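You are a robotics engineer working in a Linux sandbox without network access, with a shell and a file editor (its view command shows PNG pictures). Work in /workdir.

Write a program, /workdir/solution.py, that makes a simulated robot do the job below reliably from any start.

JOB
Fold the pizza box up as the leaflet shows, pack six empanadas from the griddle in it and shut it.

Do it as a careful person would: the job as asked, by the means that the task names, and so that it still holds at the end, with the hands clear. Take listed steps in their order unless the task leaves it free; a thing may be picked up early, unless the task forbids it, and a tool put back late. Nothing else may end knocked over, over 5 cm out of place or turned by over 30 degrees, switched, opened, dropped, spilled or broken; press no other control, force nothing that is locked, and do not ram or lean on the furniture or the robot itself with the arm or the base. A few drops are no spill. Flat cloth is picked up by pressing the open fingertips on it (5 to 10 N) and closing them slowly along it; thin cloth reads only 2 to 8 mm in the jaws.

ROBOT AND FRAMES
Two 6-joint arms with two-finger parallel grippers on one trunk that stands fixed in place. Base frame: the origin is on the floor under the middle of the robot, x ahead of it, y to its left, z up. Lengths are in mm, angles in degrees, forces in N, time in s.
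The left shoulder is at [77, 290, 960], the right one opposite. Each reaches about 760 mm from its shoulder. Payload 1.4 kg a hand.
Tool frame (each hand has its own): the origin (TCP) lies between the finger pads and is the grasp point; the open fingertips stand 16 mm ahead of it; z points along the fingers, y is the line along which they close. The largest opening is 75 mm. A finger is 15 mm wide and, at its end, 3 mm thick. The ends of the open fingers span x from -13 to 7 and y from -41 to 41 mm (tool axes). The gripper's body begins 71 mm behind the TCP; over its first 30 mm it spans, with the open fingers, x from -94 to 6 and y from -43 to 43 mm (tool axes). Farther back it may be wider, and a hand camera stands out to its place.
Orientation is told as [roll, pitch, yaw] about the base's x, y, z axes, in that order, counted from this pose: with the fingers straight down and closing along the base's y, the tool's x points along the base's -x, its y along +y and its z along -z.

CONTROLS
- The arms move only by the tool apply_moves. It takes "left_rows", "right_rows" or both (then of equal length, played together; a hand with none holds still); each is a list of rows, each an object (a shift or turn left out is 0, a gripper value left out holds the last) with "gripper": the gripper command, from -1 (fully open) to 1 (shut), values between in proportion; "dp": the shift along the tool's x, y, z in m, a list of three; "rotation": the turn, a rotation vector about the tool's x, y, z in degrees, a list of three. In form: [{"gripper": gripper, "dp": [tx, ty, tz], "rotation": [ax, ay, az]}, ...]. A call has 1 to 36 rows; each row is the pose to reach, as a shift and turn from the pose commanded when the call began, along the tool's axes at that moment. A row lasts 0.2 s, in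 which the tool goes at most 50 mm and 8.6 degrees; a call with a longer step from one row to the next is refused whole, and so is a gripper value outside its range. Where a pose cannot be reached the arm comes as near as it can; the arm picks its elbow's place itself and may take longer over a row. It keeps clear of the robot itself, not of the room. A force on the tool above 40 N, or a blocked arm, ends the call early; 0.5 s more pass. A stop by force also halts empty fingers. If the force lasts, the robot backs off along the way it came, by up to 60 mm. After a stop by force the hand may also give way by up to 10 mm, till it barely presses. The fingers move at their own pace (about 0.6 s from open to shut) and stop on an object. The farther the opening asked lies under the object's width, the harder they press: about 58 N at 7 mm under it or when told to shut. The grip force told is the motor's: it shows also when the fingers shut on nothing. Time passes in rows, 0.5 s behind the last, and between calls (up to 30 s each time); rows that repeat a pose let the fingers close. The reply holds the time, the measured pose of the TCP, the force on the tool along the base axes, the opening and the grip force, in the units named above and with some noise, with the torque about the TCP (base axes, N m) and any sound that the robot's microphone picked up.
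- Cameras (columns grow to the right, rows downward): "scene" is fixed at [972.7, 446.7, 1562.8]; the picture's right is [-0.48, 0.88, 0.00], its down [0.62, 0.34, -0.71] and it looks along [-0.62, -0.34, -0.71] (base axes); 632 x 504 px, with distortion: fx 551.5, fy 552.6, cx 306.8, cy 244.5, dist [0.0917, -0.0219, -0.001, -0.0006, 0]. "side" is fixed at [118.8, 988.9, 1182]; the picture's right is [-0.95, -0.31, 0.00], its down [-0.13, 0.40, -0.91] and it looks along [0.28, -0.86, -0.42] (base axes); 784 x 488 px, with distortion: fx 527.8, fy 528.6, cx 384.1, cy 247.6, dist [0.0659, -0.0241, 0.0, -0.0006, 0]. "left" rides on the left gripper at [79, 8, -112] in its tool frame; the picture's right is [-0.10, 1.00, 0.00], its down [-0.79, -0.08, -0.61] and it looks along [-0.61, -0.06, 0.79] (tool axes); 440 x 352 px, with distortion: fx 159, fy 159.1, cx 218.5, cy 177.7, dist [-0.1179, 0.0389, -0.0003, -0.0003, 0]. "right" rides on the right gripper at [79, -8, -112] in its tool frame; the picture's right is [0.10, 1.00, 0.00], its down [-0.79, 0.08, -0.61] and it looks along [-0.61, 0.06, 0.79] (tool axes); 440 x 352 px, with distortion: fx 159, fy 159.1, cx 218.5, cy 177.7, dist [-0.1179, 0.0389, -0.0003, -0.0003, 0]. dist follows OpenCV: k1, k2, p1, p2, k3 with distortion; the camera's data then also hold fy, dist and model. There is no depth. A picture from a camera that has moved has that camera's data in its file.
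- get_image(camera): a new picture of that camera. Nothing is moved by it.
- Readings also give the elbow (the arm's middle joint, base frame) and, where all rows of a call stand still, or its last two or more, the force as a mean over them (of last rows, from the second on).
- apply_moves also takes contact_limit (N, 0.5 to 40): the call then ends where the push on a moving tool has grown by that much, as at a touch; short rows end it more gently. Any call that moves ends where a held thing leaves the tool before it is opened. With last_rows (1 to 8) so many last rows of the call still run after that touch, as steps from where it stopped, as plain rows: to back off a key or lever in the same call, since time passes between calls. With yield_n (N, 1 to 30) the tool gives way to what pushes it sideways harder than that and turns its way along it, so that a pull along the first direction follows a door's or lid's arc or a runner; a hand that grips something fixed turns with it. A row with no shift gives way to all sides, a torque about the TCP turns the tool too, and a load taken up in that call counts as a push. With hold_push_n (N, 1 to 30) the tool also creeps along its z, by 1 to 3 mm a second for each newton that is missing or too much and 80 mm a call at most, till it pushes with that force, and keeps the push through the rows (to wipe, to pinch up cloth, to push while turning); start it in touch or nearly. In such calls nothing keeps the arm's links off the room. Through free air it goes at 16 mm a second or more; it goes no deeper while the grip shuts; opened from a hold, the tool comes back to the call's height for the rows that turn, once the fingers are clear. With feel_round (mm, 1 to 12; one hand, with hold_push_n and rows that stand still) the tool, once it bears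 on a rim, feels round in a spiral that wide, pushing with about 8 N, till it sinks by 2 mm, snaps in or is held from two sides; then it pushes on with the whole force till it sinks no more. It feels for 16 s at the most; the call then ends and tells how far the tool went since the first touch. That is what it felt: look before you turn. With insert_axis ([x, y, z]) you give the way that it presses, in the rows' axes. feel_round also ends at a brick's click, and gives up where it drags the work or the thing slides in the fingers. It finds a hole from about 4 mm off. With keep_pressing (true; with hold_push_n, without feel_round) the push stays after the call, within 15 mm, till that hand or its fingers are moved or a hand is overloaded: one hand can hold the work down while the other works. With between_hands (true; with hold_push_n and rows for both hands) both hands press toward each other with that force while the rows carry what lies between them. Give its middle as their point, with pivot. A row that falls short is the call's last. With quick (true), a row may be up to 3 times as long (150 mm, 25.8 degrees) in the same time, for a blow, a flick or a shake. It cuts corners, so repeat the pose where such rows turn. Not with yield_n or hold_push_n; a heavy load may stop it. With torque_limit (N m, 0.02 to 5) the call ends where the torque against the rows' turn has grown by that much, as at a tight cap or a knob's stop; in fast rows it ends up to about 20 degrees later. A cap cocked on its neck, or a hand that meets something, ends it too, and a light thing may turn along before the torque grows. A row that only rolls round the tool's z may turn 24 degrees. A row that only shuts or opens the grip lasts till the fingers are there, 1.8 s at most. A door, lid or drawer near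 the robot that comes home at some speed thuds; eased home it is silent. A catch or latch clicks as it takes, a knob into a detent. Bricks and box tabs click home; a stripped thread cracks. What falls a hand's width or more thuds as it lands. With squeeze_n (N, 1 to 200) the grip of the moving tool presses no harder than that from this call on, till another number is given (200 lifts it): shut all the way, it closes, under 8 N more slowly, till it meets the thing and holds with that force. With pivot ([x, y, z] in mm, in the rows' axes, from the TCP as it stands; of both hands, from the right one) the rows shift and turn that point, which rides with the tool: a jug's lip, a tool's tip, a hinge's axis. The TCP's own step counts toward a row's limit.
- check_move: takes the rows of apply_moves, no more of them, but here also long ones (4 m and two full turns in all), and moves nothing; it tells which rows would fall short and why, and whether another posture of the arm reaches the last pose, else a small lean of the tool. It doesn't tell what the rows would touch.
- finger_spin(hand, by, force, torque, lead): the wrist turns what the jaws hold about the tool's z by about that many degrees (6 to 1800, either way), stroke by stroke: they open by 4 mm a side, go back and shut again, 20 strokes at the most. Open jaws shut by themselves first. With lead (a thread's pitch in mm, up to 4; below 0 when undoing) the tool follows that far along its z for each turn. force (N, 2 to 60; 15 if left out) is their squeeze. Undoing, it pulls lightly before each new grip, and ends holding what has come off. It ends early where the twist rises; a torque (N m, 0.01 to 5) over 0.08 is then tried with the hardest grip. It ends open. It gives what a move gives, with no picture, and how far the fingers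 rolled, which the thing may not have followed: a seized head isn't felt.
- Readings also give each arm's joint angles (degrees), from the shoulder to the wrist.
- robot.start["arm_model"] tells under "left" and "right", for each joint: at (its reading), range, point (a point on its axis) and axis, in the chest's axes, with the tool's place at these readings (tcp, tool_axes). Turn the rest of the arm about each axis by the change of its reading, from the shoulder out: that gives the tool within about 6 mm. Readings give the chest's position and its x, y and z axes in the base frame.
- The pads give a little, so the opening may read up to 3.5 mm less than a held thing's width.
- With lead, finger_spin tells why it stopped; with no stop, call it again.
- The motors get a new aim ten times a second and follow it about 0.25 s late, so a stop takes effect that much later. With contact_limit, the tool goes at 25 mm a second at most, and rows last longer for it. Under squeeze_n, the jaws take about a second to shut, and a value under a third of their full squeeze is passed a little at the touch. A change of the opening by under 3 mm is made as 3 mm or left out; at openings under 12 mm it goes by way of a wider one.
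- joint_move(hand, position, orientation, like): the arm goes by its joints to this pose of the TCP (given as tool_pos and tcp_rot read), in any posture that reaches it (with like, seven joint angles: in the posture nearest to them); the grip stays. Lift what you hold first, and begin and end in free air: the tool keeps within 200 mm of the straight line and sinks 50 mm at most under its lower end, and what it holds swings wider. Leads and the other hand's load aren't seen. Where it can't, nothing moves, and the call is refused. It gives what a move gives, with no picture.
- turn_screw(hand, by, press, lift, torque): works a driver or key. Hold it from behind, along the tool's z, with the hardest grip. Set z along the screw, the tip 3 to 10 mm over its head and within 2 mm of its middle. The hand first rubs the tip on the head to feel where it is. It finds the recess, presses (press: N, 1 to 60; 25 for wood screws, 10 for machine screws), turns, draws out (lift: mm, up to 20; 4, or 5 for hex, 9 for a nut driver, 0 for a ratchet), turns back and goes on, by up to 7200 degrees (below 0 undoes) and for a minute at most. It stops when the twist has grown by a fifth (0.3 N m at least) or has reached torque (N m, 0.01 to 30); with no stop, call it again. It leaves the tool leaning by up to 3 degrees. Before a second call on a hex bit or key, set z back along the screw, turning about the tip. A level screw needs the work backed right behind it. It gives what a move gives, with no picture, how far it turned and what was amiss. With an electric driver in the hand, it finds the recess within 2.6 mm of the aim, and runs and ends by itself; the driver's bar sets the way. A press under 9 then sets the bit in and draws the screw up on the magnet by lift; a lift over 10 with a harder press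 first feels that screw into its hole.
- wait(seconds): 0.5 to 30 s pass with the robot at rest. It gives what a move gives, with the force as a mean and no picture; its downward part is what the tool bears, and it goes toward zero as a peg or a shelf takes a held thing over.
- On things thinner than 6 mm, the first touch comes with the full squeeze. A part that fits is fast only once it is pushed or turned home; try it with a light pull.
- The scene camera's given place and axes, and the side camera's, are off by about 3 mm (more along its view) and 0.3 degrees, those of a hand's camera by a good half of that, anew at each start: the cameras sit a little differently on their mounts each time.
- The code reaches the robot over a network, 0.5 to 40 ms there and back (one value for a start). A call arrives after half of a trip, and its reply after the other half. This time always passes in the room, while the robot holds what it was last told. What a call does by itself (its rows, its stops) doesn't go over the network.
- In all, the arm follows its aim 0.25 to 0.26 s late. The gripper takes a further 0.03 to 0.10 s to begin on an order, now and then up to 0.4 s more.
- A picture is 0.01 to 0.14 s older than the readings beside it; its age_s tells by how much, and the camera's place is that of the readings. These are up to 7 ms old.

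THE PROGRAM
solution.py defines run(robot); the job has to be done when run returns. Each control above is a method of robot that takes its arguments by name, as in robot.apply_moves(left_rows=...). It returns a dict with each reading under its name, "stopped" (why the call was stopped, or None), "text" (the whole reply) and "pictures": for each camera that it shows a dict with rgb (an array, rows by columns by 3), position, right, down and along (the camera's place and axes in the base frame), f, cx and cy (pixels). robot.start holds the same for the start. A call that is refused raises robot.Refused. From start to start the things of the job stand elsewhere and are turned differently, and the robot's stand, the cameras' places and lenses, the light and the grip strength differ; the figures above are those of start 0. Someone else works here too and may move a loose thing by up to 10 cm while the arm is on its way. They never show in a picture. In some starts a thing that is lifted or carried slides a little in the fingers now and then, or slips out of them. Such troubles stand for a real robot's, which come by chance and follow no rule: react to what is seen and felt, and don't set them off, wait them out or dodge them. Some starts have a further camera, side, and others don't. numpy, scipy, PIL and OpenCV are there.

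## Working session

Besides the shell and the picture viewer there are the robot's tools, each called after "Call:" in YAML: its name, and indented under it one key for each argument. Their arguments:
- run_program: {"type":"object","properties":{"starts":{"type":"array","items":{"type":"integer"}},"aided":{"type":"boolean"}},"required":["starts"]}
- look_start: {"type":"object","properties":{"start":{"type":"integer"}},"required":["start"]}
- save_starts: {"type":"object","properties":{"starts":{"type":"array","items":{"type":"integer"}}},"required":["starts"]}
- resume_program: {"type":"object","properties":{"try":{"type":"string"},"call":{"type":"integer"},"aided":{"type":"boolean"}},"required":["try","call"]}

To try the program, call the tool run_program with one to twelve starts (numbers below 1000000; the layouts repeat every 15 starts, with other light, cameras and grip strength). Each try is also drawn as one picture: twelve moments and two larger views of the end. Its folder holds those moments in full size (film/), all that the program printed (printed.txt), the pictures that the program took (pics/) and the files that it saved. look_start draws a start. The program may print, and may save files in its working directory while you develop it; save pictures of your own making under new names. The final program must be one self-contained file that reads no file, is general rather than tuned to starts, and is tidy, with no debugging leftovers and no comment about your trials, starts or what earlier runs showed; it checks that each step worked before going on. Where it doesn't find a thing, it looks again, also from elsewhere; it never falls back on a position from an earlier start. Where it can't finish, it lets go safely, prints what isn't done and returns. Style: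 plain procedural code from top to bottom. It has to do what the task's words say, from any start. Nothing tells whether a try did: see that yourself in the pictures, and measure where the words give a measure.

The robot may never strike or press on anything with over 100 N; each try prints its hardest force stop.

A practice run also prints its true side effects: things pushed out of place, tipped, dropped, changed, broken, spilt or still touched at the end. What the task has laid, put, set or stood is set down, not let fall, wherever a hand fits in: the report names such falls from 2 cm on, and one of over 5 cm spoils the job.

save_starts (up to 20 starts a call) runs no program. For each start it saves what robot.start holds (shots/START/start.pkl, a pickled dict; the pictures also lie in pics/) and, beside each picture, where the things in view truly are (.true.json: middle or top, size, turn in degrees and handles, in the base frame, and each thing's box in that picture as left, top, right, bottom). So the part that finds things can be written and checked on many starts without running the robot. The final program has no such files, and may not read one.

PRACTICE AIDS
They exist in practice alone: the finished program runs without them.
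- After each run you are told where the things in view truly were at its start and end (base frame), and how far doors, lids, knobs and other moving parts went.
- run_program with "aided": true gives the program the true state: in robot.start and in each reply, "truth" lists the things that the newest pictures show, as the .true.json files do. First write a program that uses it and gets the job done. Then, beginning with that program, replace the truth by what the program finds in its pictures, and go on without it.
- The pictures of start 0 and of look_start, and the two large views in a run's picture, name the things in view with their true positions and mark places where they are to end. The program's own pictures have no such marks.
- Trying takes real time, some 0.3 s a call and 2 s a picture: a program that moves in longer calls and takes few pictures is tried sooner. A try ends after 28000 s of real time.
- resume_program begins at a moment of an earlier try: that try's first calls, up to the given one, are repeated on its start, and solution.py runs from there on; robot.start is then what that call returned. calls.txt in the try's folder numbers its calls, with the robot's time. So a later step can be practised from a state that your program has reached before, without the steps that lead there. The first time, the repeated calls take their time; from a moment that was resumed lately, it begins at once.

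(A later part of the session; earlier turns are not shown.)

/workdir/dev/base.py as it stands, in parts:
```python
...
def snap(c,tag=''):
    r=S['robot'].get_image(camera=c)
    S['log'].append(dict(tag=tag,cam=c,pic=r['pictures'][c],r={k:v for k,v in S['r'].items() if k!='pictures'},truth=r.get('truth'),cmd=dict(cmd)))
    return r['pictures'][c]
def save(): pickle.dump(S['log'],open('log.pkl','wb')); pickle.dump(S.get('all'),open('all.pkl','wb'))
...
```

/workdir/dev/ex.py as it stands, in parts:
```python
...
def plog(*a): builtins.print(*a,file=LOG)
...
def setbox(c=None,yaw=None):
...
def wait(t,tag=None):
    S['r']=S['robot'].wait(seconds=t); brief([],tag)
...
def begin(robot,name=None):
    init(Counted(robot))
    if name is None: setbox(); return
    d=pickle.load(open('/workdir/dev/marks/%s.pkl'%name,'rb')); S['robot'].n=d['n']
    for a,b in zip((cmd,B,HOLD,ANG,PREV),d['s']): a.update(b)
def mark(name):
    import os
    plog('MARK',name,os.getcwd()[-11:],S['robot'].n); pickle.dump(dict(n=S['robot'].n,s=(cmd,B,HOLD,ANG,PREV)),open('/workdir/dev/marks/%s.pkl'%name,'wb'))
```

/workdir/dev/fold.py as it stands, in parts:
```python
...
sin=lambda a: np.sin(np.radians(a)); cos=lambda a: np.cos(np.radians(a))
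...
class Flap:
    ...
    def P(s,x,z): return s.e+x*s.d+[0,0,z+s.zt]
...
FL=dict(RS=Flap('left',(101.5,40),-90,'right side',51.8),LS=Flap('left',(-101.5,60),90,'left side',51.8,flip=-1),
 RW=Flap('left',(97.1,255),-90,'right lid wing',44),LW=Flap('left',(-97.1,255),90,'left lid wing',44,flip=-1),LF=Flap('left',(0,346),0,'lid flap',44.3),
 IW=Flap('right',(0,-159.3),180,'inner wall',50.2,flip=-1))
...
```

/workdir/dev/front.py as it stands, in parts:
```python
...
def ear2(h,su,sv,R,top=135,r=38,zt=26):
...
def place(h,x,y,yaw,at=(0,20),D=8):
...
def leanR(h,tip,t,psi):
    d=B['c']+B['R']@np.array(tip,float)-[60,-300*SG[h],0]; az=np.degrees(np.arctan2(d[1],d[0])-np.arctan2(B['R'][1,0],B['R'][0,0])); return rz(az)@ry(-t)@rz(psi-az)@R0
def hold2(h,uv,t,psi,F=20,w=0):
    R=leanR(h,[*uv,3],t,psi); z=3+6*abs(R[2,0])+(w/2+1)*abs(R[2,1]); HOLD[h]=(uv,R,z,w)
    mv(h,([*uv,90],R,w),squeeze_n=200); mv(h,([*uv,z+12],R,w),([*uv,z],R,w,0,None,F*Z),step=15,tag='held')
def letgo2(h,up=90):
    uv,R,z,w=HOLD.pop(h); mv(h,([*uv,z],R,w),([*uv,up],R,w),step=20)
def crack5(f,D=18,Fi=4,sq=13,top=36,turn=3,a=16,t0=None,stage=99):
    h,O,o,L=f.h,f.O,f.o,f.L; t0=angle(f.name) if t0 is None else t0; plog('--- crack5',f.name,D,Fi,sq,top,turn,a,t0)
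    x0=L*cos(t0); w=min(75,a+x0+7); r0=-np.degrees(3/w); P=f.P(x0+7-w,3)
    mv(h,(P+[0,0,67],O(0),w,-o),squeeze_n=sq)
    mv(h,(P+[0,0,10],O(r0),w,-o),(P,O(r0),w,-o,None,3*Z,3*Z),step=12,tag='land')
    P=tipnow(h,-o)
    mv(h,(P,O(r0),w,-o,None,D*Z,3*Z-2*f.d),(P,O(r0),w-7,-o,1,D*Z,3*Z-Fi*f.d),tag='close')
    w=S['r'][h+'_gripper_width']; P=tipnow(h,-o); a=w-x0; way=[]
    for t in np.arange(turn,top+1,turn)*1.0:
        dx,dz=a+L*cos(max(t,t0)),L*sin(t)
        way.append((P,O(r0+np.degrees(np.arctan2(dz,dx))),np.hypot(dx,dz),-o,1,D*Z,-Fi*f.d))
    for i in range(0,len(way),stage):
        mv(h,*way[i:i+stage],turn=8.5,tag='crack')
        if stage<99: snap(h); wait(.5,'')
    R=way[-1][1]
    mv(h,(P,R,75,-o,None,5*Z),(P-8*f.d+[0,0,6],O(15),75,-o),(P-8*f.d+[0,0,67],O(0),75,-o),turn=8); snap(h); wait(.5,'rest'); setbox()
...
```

Call:
resume_program:
  try: "044_start6"
  call: 137
  aided: true

```text
start 6: the program ran to its end; ended at 273 s after 51 calls; force stops 1, the hardest at 40 N; side effects: wj box inner is still touched; picture: runs/050_start6/film.png
truly, at the start (base frame, mm): pizza box middle [408.0, 156.0, 741.0], turned 8.0 degrees; empanada middle [358.0, -203.0, 757.0], turned -6.0 degrees; pizza box inside top [408.0, 158.0, 743.0], turned 8.0 degrees; empanada middle [460.0, -205.0, 757.0], turned 5.0 degrees; empanada middle [359.0, -125.0, 757.0], turned 3.0 degrees; empanada middle [563.0, -207.0, 757.0], turned -3.0 degrees; empanada middle [462.0, -127.0, 757.0], turned -4.0 degrees; empanada middle [565.0, -129.0, 757.0], turned 4.0 degrees; pizza box left side middle [283.0, 138.0, 741.0], turned to 0.0 degrees (shut 90.0, open 0.0); pizza box left front ear middle [301.0, 12.0, 741.0], turned to -0.0 degrees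 (shut 90.0, open 0.0); pizza box front wall middle [427.0, 30.0, 741.0], turned to -0.0 degrees (shut 90.0, open 0.0); pizza box wall top middle [431.0, 2.0, 741.0], turned to -0.0 degrees (shut 90.0, open 0.0); pizza box inner wall middle [435.0, -27.0, 741.0], turned to 0.0 degrees (shut 90.0, open 0.0); pizza box left back ear middle [265.0, 263.0, 741.0], turned to 0.0 degrees (shut 90.0, open 0.0); pizza box back wall middle [390.0, 282.0, 741.0], turned to -0.0 degrees (shut 90.0, open 0.0); griddle middle [461.0, -168.0, 745.0], turned -91.0 degrees
truly, at the end (base frame, mm): pizza box middle [405.0, 225.0, 741.0], turned 4.0 degrees; empanada middle [358.0, -203.0, 757.0], turned -6.0 degrees; pizza box inside top [405.0, 227.0, 743.0], turned 4.0 degrees; empanada middle [460.0, -205.0, 757.0], turned 5.0 degrees; empanada middle [359.0, -125.0, 757.0], turned 3.0 degrees; empanada middle [563.0, -207.0, 757.0], turned -3.0 degrees; empanada middle [462.0, -127.0, 757.0], turned -4.0 degrees; empanada middle [565.0, -129.0, 757.0], turned 4.0 degrees; pizza box wall top middle [412.0, 133.0, 795.0], turned to 17.1 degrees (shut 90.0, open 0.0); pizza box inner wall middle [410.0, 160.0, 799.0], turned to 62.4 degrees (shut 90.0, open 0.0); pizza box front wall middle [412.0, 128.0, 767.0], turned to 99.0 degrees (shut 90.0, open 0.0); pizza box back wall middle [395.0, 352.0, 742.0], turned to 0.0 degrees (shut 90.0, open 0.0); pizza box left front ear middle [321.0, 141.0, 772.0], turned to 135.6 degrees (shut 90.0, open 0.0); pizza box left back ear middle [313.0, 326.0, 774.0], turned to 71.6 degrees (shut 90.0, open 0.0); pizza box right back ear middle [481.0, 341.0, 774.0], turned to 65.6 degrees (shut 90.0, open 0.0); pizza box right front ear middle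 [500.0, 155.0, 772.0], turned to 135.7 degrees (shut 90.0, open 0.0)
truly, parts that move: pizza box left side turns from 90 (shut) to 0 (open) degrees: 0 at the start, 0 to 63.1 on the way, 63 at the end; pizza box left front ear turns from 90 (shut) to 0 (open) degrees: -0 at the start, -0 to 136.5 on the way, 135.6 at the end; pizza box front wall turns from 90 (shut) to 0 (open) degrees: -0 at the start, -0 to 99.2 on the way, 99 at the end; pizza box wall top turns from 90 (shut) to 0 (open) degrees: -0 at the start, -0 to 25.7 on the way, 17.1 at the end; pizza box inner wall turns from 90 (shut) to 0 (open) degrees: 0 at the start, 0 to 84.7 on the way, 62.4 at the end; pizza box left back ear turns from 90 (shut) to 0 (open) degrees: 0 at the start, 0 to 71.6 on the way, 71.6 at the end; pizza box back wall turns from 90 (shut) to 0 (open) degrees: -0 at the start, -0 to 0.1 on the way, 0 at the end; pizza box right front ear turns from 90 (shut) to 0 (open) degrees: 65.3 at the start, 65.3 to 136.3 on the way, 135.7 at the end
```

```bash
cd /workdir; ./lg 32 200
```

```text
/workdir/runs/050_start6/
32: r [ -16 -190   15][ -16 -129   59] F[-2  5  2] w75/0.3 IW=6 WT=13 FW=5
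40: r [ -17 -177   20][ -17 -153   38] F[-5  0  2] w30/1.2 box=403,221,741/4/0 IW=8 WT=16 FW=12
shut: r [ -19 -168   26] F[-1  0  1] w2/35.0 IW=20 WT=24 FW=9
r 22.177248098852946
mid: r [ -19 -160   23] F[ 4  5 -3] w2/35.4 IW=62 WT=26 FW=0
top: r [ -18 -153   21] F[ 2  3 -3] w2/35.1 IW=85 WT=24
lift: r [ -17 -129   70] F[2 6 3] w2/35.2 box=403,221,742/4/0 IW=28 WT=10 FW=57
back: r [ -17 -159   46] F[-1 -1  0] w2/35.3 box=403,221,741/4/0 IW=40 FW=25
rest: RS=64
MARK plough /050_start6 156
--- raise
in: r [ -10 -149   13] F[ 3  3 -2] w0/41.8 RFE=71
t34 e[ 3 12 16] lag[ 1 -2 -1 -6 -3  1]: r [  -7 -129   34] F[0 3 3] w0/41.6 FW=52
t45 e[4 6 9] lag[ 1 -1 -1 -4 -2  1]: r [  -6 -128   34] F[-1  3  4] w0/41.5 
t60 e[ 3 -1  2] lag[ 1 -1 -1 -2 -1  1]: r [  -7 -125   35] F[0 5 1] w0/41.6 FW=56
t72 e[ 3 -6 -3] lag[ 1  0 -1 -1 -2  1]: r [  -7 -123   33] F[0 7 0] w0/41.0 FW=57 RFE=72
t82 e[ 1 -8 -7] lag[ 2  0 -1 -1 -2  1]: r [  -9 -119   31] F[ 2  9 -1] w0/41.9 FW=59 RFE=73
t90 e[ -2 -10 -11] lag[ 2  0 -1 -1 -3  1]: r [ -12 -116   29] F[ 1  9 -2] w0/41.7 FW=61 RFE=74
rest: FW=31
MARK raised /050_start6 168
--- roll
in: r [  -8 -162   60] F[ 3  4 -2] w0/41.6 
56 e[ 2 -3  0] lag[ 0  0  0  0 -1  0]: r [  -8 -137   64][  -8 -126   75] F[ 1  4 -1] w15/0.0 IW=54 WT=14 FW=50 RFE=71
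65 e[1 2 2] lag[ 1  1  0  1 -1  0]: r [  -9 -130   55][  -9 -106   76] F[ 3  6 -2] w32/0.0 IW=63 WT=17 FW=60 LFE=76 RFE=76
73 e[0 5 7] lag[ 1  2  0  4 -1  0]: r [ -10 -125   50][-10 -90  76] F[ 4  7 -5] w44/1.1 IW=65 FW=70 LFE=87 RFE=87
81 e[0 4 9] lag[ 0  3  1  6  1 -1]: r [ -10 -116   52][-10 -79  72] F[ 7  9 -9] w41/1.8 IW=66 FW=78 LFE=101 RFE=101
88 e[ 1  4 11] lag[ 0  4  1  8  2 -2]: r [  -8 -108   51][ -9 -72  67] F[  5   4 -13] w39/5.5 WT=16 FW=86 LFE=113 RFE=113
MARK roll /050_start6 181
phi118 e[ 1  9 15] lag[ 0  5  2  5  1 -1]: r [ -9 -96  48][ -9 -63  60] F[  7   9 -16] w35/5.0 IW=64 FW=99 LFE=135 RFE=134
phi130 e[ 1 10 20] lag[ 0  6  2  5  0 -1]: r [ -9 -95  50][ -9 -64  59] F[  9  11 -21] w33/13.2 WT=15 IW=66 LFE=136 RFE=135
phi142 e[ 1 13 23] lag[0 7 2 2 0 0]: r [ -8 -93  51][ -9 -64  57] F[ 10  11 -26] w30/16.3 WT=16 RFE=136
phi154 e[ 8 13 34] lag[ 0  8  3  0 -1  0]: r [ -2 -90  62][ -2 -68  65] F[0 0 0] w21/0.0 box=405,225,741/4/0 WT=17 IW=62 stopped in row 3 (left hand): the force on the tool passed its limit at 40 N (t
```

```bash
cd /workdir
cat > solution.py <<'EOF'
import sys; sys.path.insert(0,'/workdir/dev')
from front import *
def run(robot):
    begin(robot,'sides'); h='left'
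    try:
        mv(h,([60,60,110],ori(-90),75))
        hold2('right',(0,-145),25,90,F=16)
        f=FL['RS']; O,o,r=f.O,f.o,36
        T=lambda t: f.P(r*cos(t)+1.5*sin(t),1.5+r*sin(t)-1.5*cos(t)); N=lambda t: -f.d*sin(t)-Z*cos(t)
        def bend(top,F,dw):
            mv(h,(f.P(34,75),O(0),75,o),(f.P(34,33),O(0),75,o),step=20)
            mv(h,*[(T(t),O(0),75,o,None,N(t)*F*min(1,(t-70)/50)) for t in np.linspace(85,top,9)],tag='bent'); snap(h)
            wait(dw,'dwell %d'%dw)
            mv(h,*[(T(t),O(0),75,o) for t in(130,110,90)],(f.P(30,r+5),O(0),75,o),(f.P(30,80),O(0),75,o),step=15); snap(h); wait(.5,'rest'); wait(10,'rest10')
        bend(112,5,30); bend(145,7,1); bend(145,7,30); bend(175,16,3)
    except Far: pass
    save()
EOF
./dry
```

```text
gap 8 shelf 121 [array([454., 205., 793.]), array([418.,  16., 760.])]
gap 1 shelf 121 [array([496., 210., 837.]), array([418.,  16., 760.])]
gap -1 shelf 121 [array([438., 203., 780.]), array([418.,  16., 760.])]
gap 1 shelf 121 [array([496., 210., 837.]), array([418.,  16., 760.])]
gap -1 shelf 121 [array([438., 203., 780.]), array([418.,  16., 760.])]
gap 1 shelf 121 [array([496., 210., 837.]), array([418.,  16., 760.])]
gap -2 shelf 121 [array([431., 202., 763.]), array([418.,  16., 760.])]
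gap -1 shelf 121 [array([496., 210., 837.]), array([418.,  16., 760.])]
dry end: rest10: 
```

Call:
resume_program:
  try: "039_start6"
  call: 46
  aided: true

```text
start 6: the program ran to its end; ended at 217 s after 35 calls; force stops 0; side effects: wj box roll is still touched; picture: runs/051_start6/film.png
truly, at the start (base frame, mm): pizza box middle [408.0, 156.0, 741.0], turned 8.0 degrees; empanada middle [358.0, -203.0, 757.0], turned -6.0 degrees; pizza box inside top [408.0, 158.0, 743.0], turned 8.0 degrees; empanada middle [460.0, -205.0, 757.0], turned 5.0 degrees; empanada middle [359.0, -125.0, 757.0], turned 3.0 degrees; empanada middle [563.0, -207.0, 757.0], turned -3.0 degrees; empanada middle [462.0, -127.0, 757.0], turned -4.0 degrees; empanada middle [565.0, -129.0, 757.0], turned 4.0 degrees; pizza box left side middle [283.0, 138.0, 741.0], turned to 0.0 degrees (shut 90.0, open 0.0); pizza box left front ear middle [301.0, 12.0, 741.0], turned to -0.0 degrees (shut 90.0, open 0.0); pizza box front wall middle [427.0, 30.0, 741.0], turned to -0.0 degrees (shut 90.0, open 0.0); pizza box wall top middle [431.0, 2.0, 741.0], turned to -0.0 degrees (shut 90.0, open 0.0); pizza box inner wall middle [435.0, -27.0, 741.0], turned to 0.0 degrees (shut 90.0, open 0.0); pizza box left back ear middle [265.0, 263.0, 741.0], turned to 0.0 degrees (shut 90.0, open 0.0); pizza box back wall middle [390.0, 282.0, 741.0], turned to -0.0 degrees (shut 90.0, open 0.0); griddle middle [461.0, -168.0, 745.0], turned -91.0 degrees
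truly, at the end (base frame, mm): pizza box middle [389.0, 156.0, 742.0], turned 12.0 degrees; empanada middle [358.0, -203.0, 757.0], turned -6.0 degrees; pizza box inside top [389.0, 157.0, 743.0], turned 12.0 degrees; empanada middle [460.0, -205.0, 757.0], turned 5.0 degrees; empanada middle [359.0, -125.0, 757.0], turned 3.0 degrees; empanada middle [563.0, -207.0, 757.0], turned -3.0 degrees; empanada middle [462.0, -127.0, 757.0], turned -4.0 degrees; empanada middle [565.0, -129.0, 757.0], turned 4.0 degrees; pizza box wall top middle [422.0, 3.0, 741.0], turned to -0.0 degrees (shut 90.0, open 0.0); pizza box front wall middle [416.0, 31.0, 742.0], turned to -0.0 degrees (shut 90.0, open 0.0); pizza box inner wall middle [428.0, -25.0, 742.0], turned to 0.3 degrees (shut 90.0, open 0.0); pizza box right side middle [492.0, 177.0, 767.0], turned to 81.7 degrees (shut 90.0, open 0.0); pizza box left front ear middle [306.0, 7.0, 765.0], turned to 0.1 degrees (shut 90.0, open 0.0); pizza box right back ear middle [467.0, 301.0, 767.0], turned to -1.0 degrees (shut 90.0, open 0.0); pizza box right front ear middle [519.0, 53.0, 767.0], turned to -1.1 degrees (shut 90.0, open 0.0); pizza box back wall middle [363.0, 280.0, 742.0], turned to -0.2 degrees (shut 90.0, open 0.0)
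truly, parts that move: pizza box left side turns from 90 (shut) to 0 (open) degrees: 0 at the start, 0 to 128.2 on the way, 64.4 at the end; pizza box left front ear turns from 90 (shut) to 0 (open) degrees: -0 at the start, -0 to 0.1 on the way, 0.1 at the end; pizza box front wall turns from 90 (shut) to 0 (open) degrees: -0 at the start, -0 to 0.1 on the way, -0 at the end; pizza box wall top turns from 90 (shut) to 0 (open) degrees: -0 at the start, -0.1 to -0 on the way, -0 at the end; pizza box inner wall turns from 90 (shut) to 0 (open) degrees: 0 at the start, 0 to 0.3 on the way, 0.3 at the end; pizza box left back ear turns from 90 (shut) to 0 (open) degrees: 0 at the start, 0 to 0 on the way, 0 at the end; pizza box back wall turns from 90 (shut) to 0 (open) degrees: -0 at the start, -0.2 to 0.3 on the way, -0.2 at the end; pizza box right side turns from 90 (shut) to 0 (open) degrees: 0 at the start, 0 to 137.8 on the way, 81.7 at the end
```

```bash
cd /workdir; ./lg 32 200; python3 - <<'EOF'
import pickle,glob
d=sorted(glob.glob('/workdir/runs/*'))[-1]
for l in pickle.load(open(d+'/log.pkl','rb')): print([t['now'] for t in l['truth'] if t['name']=='pizza box right side'],end=' ')
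EOF
```

```text
/workdir/runs/051_start6/
held: r [ -11 -154    3] F[  1   1 -19] w0/41.3 
bent: l [ 9 42 33][84 42 32] F[ 0 -3 -1] w75/0.5 GAP15 box=405,156,741/7/0 RS=114
dwell 30: GAP15 box=405,156,742/7/0 RS=115
rest: RS=67
rest10: 
bent: l [-2 44 24][73 44 23] F[-13   3  -6] w75/0.2 GAP9 box=404,156,741/7/0 RS=136 RBE=-1 RFE=-1
dwell 1: GAP9 RBE=-2 RFE=-2
rest: box=404,156,742/7/0 RS=76 RBE=-1 RFE=-1
rest10: 
bent: l [-4 46 22][71 47 21] F[-8  1 -5] w75/0.1 GAP9 box=401,156,741/8/0 RS=136 RBE=-2 RFE=-2
dwell 30: GAP9 RBE=-3 RFE=-3
rest: box=401,156,742/8/0 RS=81 RBE=-1 RFE=-1
rest10: 
bent: l [-8 47 10][67 48 10] F[ -5  -1 -18] w75/0.0 GAP9 box=389,156,741/12/0 RS=138 RBE=-5 RFE=-5
dwell 3: GAP10 RS=137 RBE=-4 RFE=-4
rest: box=389,156,742/12/0 RS=82 RBE=-1 RFE=-1
rest10: 
[114.4] [66.9] [135.5] [76.0] [136.1] [81.2] [137.8] [81.7] 
```

```bash
cd /workdir
cat >> dev/front.py <<'EOF'
def bend(f,top=145,F=7,dw=9,r=36):
    h,O,o=f.h,f.O,f.o; plog('--- bend',f.name)
    T=lambda t: f.P(r*cos(t)+1.5*sin(t),1.5+r*sin(t)-1.5*cos(t)); N=lambda t: -f.d*sin(t)-Z*cos(t)
    mv(h,(f.P(36,75),O(0),40,o)); mv(h,(f.P(36,35),O(0),40,o),step=20)
    mv(h,*[(T(t),O(0),40,o,None,N(t)*F*min(1,(t-70)/50)) for t in np.linspace(85,top,9)],tag='bent')
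    wait(dw,'dwell %d'%dw)
    mv(h,*[(T(t),O(0),40,o) for t in(130,110,90)],(f.P(20,r+5),O(0),40,o),(f.P(20,80),O(0),40,o),step=15); snap(h); wait(.5,'rest'); setbox()
EOF
cat > solution.py <<'EOF'
import sys; sys.path.insert(0,'/workdir/dev')
from front import *
def run(robot):
    begin(robot,'sides'); h='left'
    try:
        mv(h,([0,20,120],ori(0),75))
        place(h,392,210,0,D=10)
        mv(h,([0,100,120],ori(-45),75))
        hold2('right',(0,-140),28,45,F=22,w=0)
        FL['RS'].e[1]=65
        bend(FL['RS']); mv(h,([0,100,120],ori(0),75)); bend(FL['LS']); mark('s2')
        mv(h,([0,140,120],ori(0),0))
        ear2(h,1,1,ori(0)); mv(h,([0,140,120],ori(0),0)); ear2(h,-1,1,ori(60)); letgo2('right'); mark('be2')
        mv(h,([60,20,120],ori(-60),0))
        hold2('right',(-60,-185),25,90,F=14)
        ear2(h,1,-1,leanR(h,[100,-135,30],24,-70)); mv(h,([80,40,120],ori(-30),0))
        letgo2('right'); mv('right',([-100,-400,200],ori(60),75)); mark('rfe2')
        mv(h,([0,-120,110],FL['IW'].O(0),75))
        crack5(FL['IW'],top=33,dw=6); mark('iw2')
        mv(h,([0,40,120],ori(0),75))
        hold2(h,(10,55),12,0,w=75)
        ear2('right',-1,-1,leanR('right',[-100,-120,30],25,90)); mv('right',([-60,-200,120],ori(30,20),75)); mark('fe2')
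    except Far: pass
    save()
EOF
sed -i 's/a=16,t0=None,stage=99)/a=16,t0=None,stage=99,dw=0)/; s/^    R=way\[-1\]\[1\]$/    R=way[-1][1]; dw and wait(dw,"dwell")/; s/mv(h,\*way\[8:\],way\[-1\],way\[-1\],tag=.top.); snap(h)/mv(h,*way[8:],tag="top"); wait(3)/' dev/front.py; ./dry
```

```text
gap 19 shelf 96 [array([348., 213., 780.]), array([418.,  18., 761.])]
gap 20 shelf 97 [array([300., 208., 837.]), array([418.,  18., 761.])]
MARGIN left [141. 136.  90.] [-1.2 75.9 13.8 93.  91.   6.2]
dry end: MARGIN left [141. 136.  90.] [-1.2 75.9 13.8 93.  91.   6.2]
```

```bash
cd /workdir; cat solution.py; wc -l dev/*.py; cat lg dry
```

```text
import sys; sys.path.insert(0,'/workdir/dev')
from front import *
def run(robot):
    begin(robot,'sides'); h='left'
    try:
        mv(h,([0,20,120],ori(0),75))
        place(h,392,210,0,D=10)
        mv(h,([0,100,120],ori(-45),75))
        hold2('right',(0,-140),28,45,F=22,w=0)
        FL['RS'].e[1]=65
        bend(FL['RS']); mv(h,([0,100,120],ori(0),75)); bend(FL['LS']); mark('s2')
        mv(h,([0,140,120],ori(0),0))
        ear2(h,1,1,ori(0)); mv(h,([0,140,120],ori(0),0)); ear2(h,-1,1,ori(60)); letgo2('right'); mark('be2')
        mv(h,([60,20,120],ori(-60),0))
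        hold2('right',(-60,-185),25,90,F=14)
        ear2(h,1,-1,leanR(h,[100,-135,30],24,-70)); mv(h,([80,40,120],ori(-30),0))
        letgo2('right'); mv('right',([-100,-400,200],ori(60),75)); mark('rfe2')
        mv(h,([0,-120,110],FL['IW'].O(0),75))
        crack5(FL['IW'],top=33,dw=6); mark('iw2')
        mv(h,([0,40,120],ori(0),75))
        hold2(h,(10,55),12,0,w=75)
        ear2('right',-1,-1,leanR('right',[-100,-120,30],25,90)); mv('right',([-60,-200,120],ori(30,20),75)); mark('fe2')
    except Far: pass
    save()
   86 dev/base.py
   28 dev/cal6.py
   30 dev/calfit.py
   27 dev/clear.py
   98 dev/ex.py
  186 dev/fold.py
   15 dev/fric.py
  215 dev/front.py
   47 dev/geo.py
   10 dev/k2.py
   20 dev/kfit.py
   15 dev/lag.py
   17 dev/mont.py
   59 dev/pnp.py
   13 dev/t.py
    6 dev/tipv.py
   18 dev/top.py
  890 total
#!/bin/bash
d=$(ls -d /workdir/runs/*/ | tail -1); echo $d; cut -c1-${2:-190} $d/log.txt | tail -${1:-60}
#!/usr/bin/env python3
import sys,os,pickle; sys.path[:0]=['/workdir','/workdir/dev']; os.chdir('/workdir/dev/out')
import numpy as np, ex, base, clear
from base import *
from builtins import print
class Mock:
    Refused=RuntimeError
    def __init__(s): s.start=pickle.load(open('/workdir/shots/6/start.pkl','rb')); s.start['truth']=[]; s.w={'left':75,'right':75}; s.P=None
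    def rep(s):
        if s.P is None: s.P=dict(cmd)
        r=dict(stopped=None,text='',clock=0,truth=[],pictures={c:None for c in('left','right','scene','side')})
        for h,(p,R) in s.P.items(): r.update({h+'_tool_pos':p,h+'_tcp_rot':R2rpy(R),h+'_gripper_width':s.w[h],h+'_grasp_force':0})
        return r
    def apply_moves(s,**k):
        if s.P is None: s.P=dict(C0)
        P0=dict(s.P); n=max(len(k.get(h+'_rows',[])) for h in P0); g=999; sh=999
        for i in range(n):
            for h in P0:
                if h+'_rows' in k:
                    r=k[h+'_rows'][i]; p,R=P0[h]; s.P[h]=(p+R@r['dp']*1000,R@Rot.from_rotvec(r['rotation'],degrees=True).as_matrix())
                    if 'gripper' in r: s.w[h]=67 if r['gripper']==1 and s.w[h]>60 and s.P[h][0][2]<790 else 37.5*(1-r['gripper'])
                    if margin(h,*s.P[h])<0: print('row margin',h,ik(h,*s.P[h]))
            b=[clear.balls(h,*s.P[h]) for h in P0]; g=min(g,clear.gap(*b)); sh=min(sh,*map(clear.shelf,b))
        if g<25 or sh<15: print('gap %.0f shelf %.0f'%(g,sh),[(s.P[h][0]).round() for h in P0])
        return s.rep()
    def get_image(s,**k): return s.rep()
    def wait(s,**k): return s.rep()
b0=ex.begin; C0={}
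def begin(r,n=None): b0(r,n); C0.update(cmd)
ex.begin=begin; ex.mark=lambda n:None; base.save=ex.save=lambda:None
pl=ex.plog
def plog(*a):
    if a[0]=='MARGIN': print(*a)
    pl(*a)
ex.plog=plog; ex.Far.__init__=lambda s:None
def ld(h,p,R,F,M):
    if margin(h,*loaded(h,p,R,F,M))<0: print('loaded margin',h,p,ik(h,*loaded(h,p,R,F,M)))
    return p,R
ex.loaded=ld
import solution; solution.run(Mock()); print('dry end:',open('log.txt').read().split('\n')[-2][:100])
```

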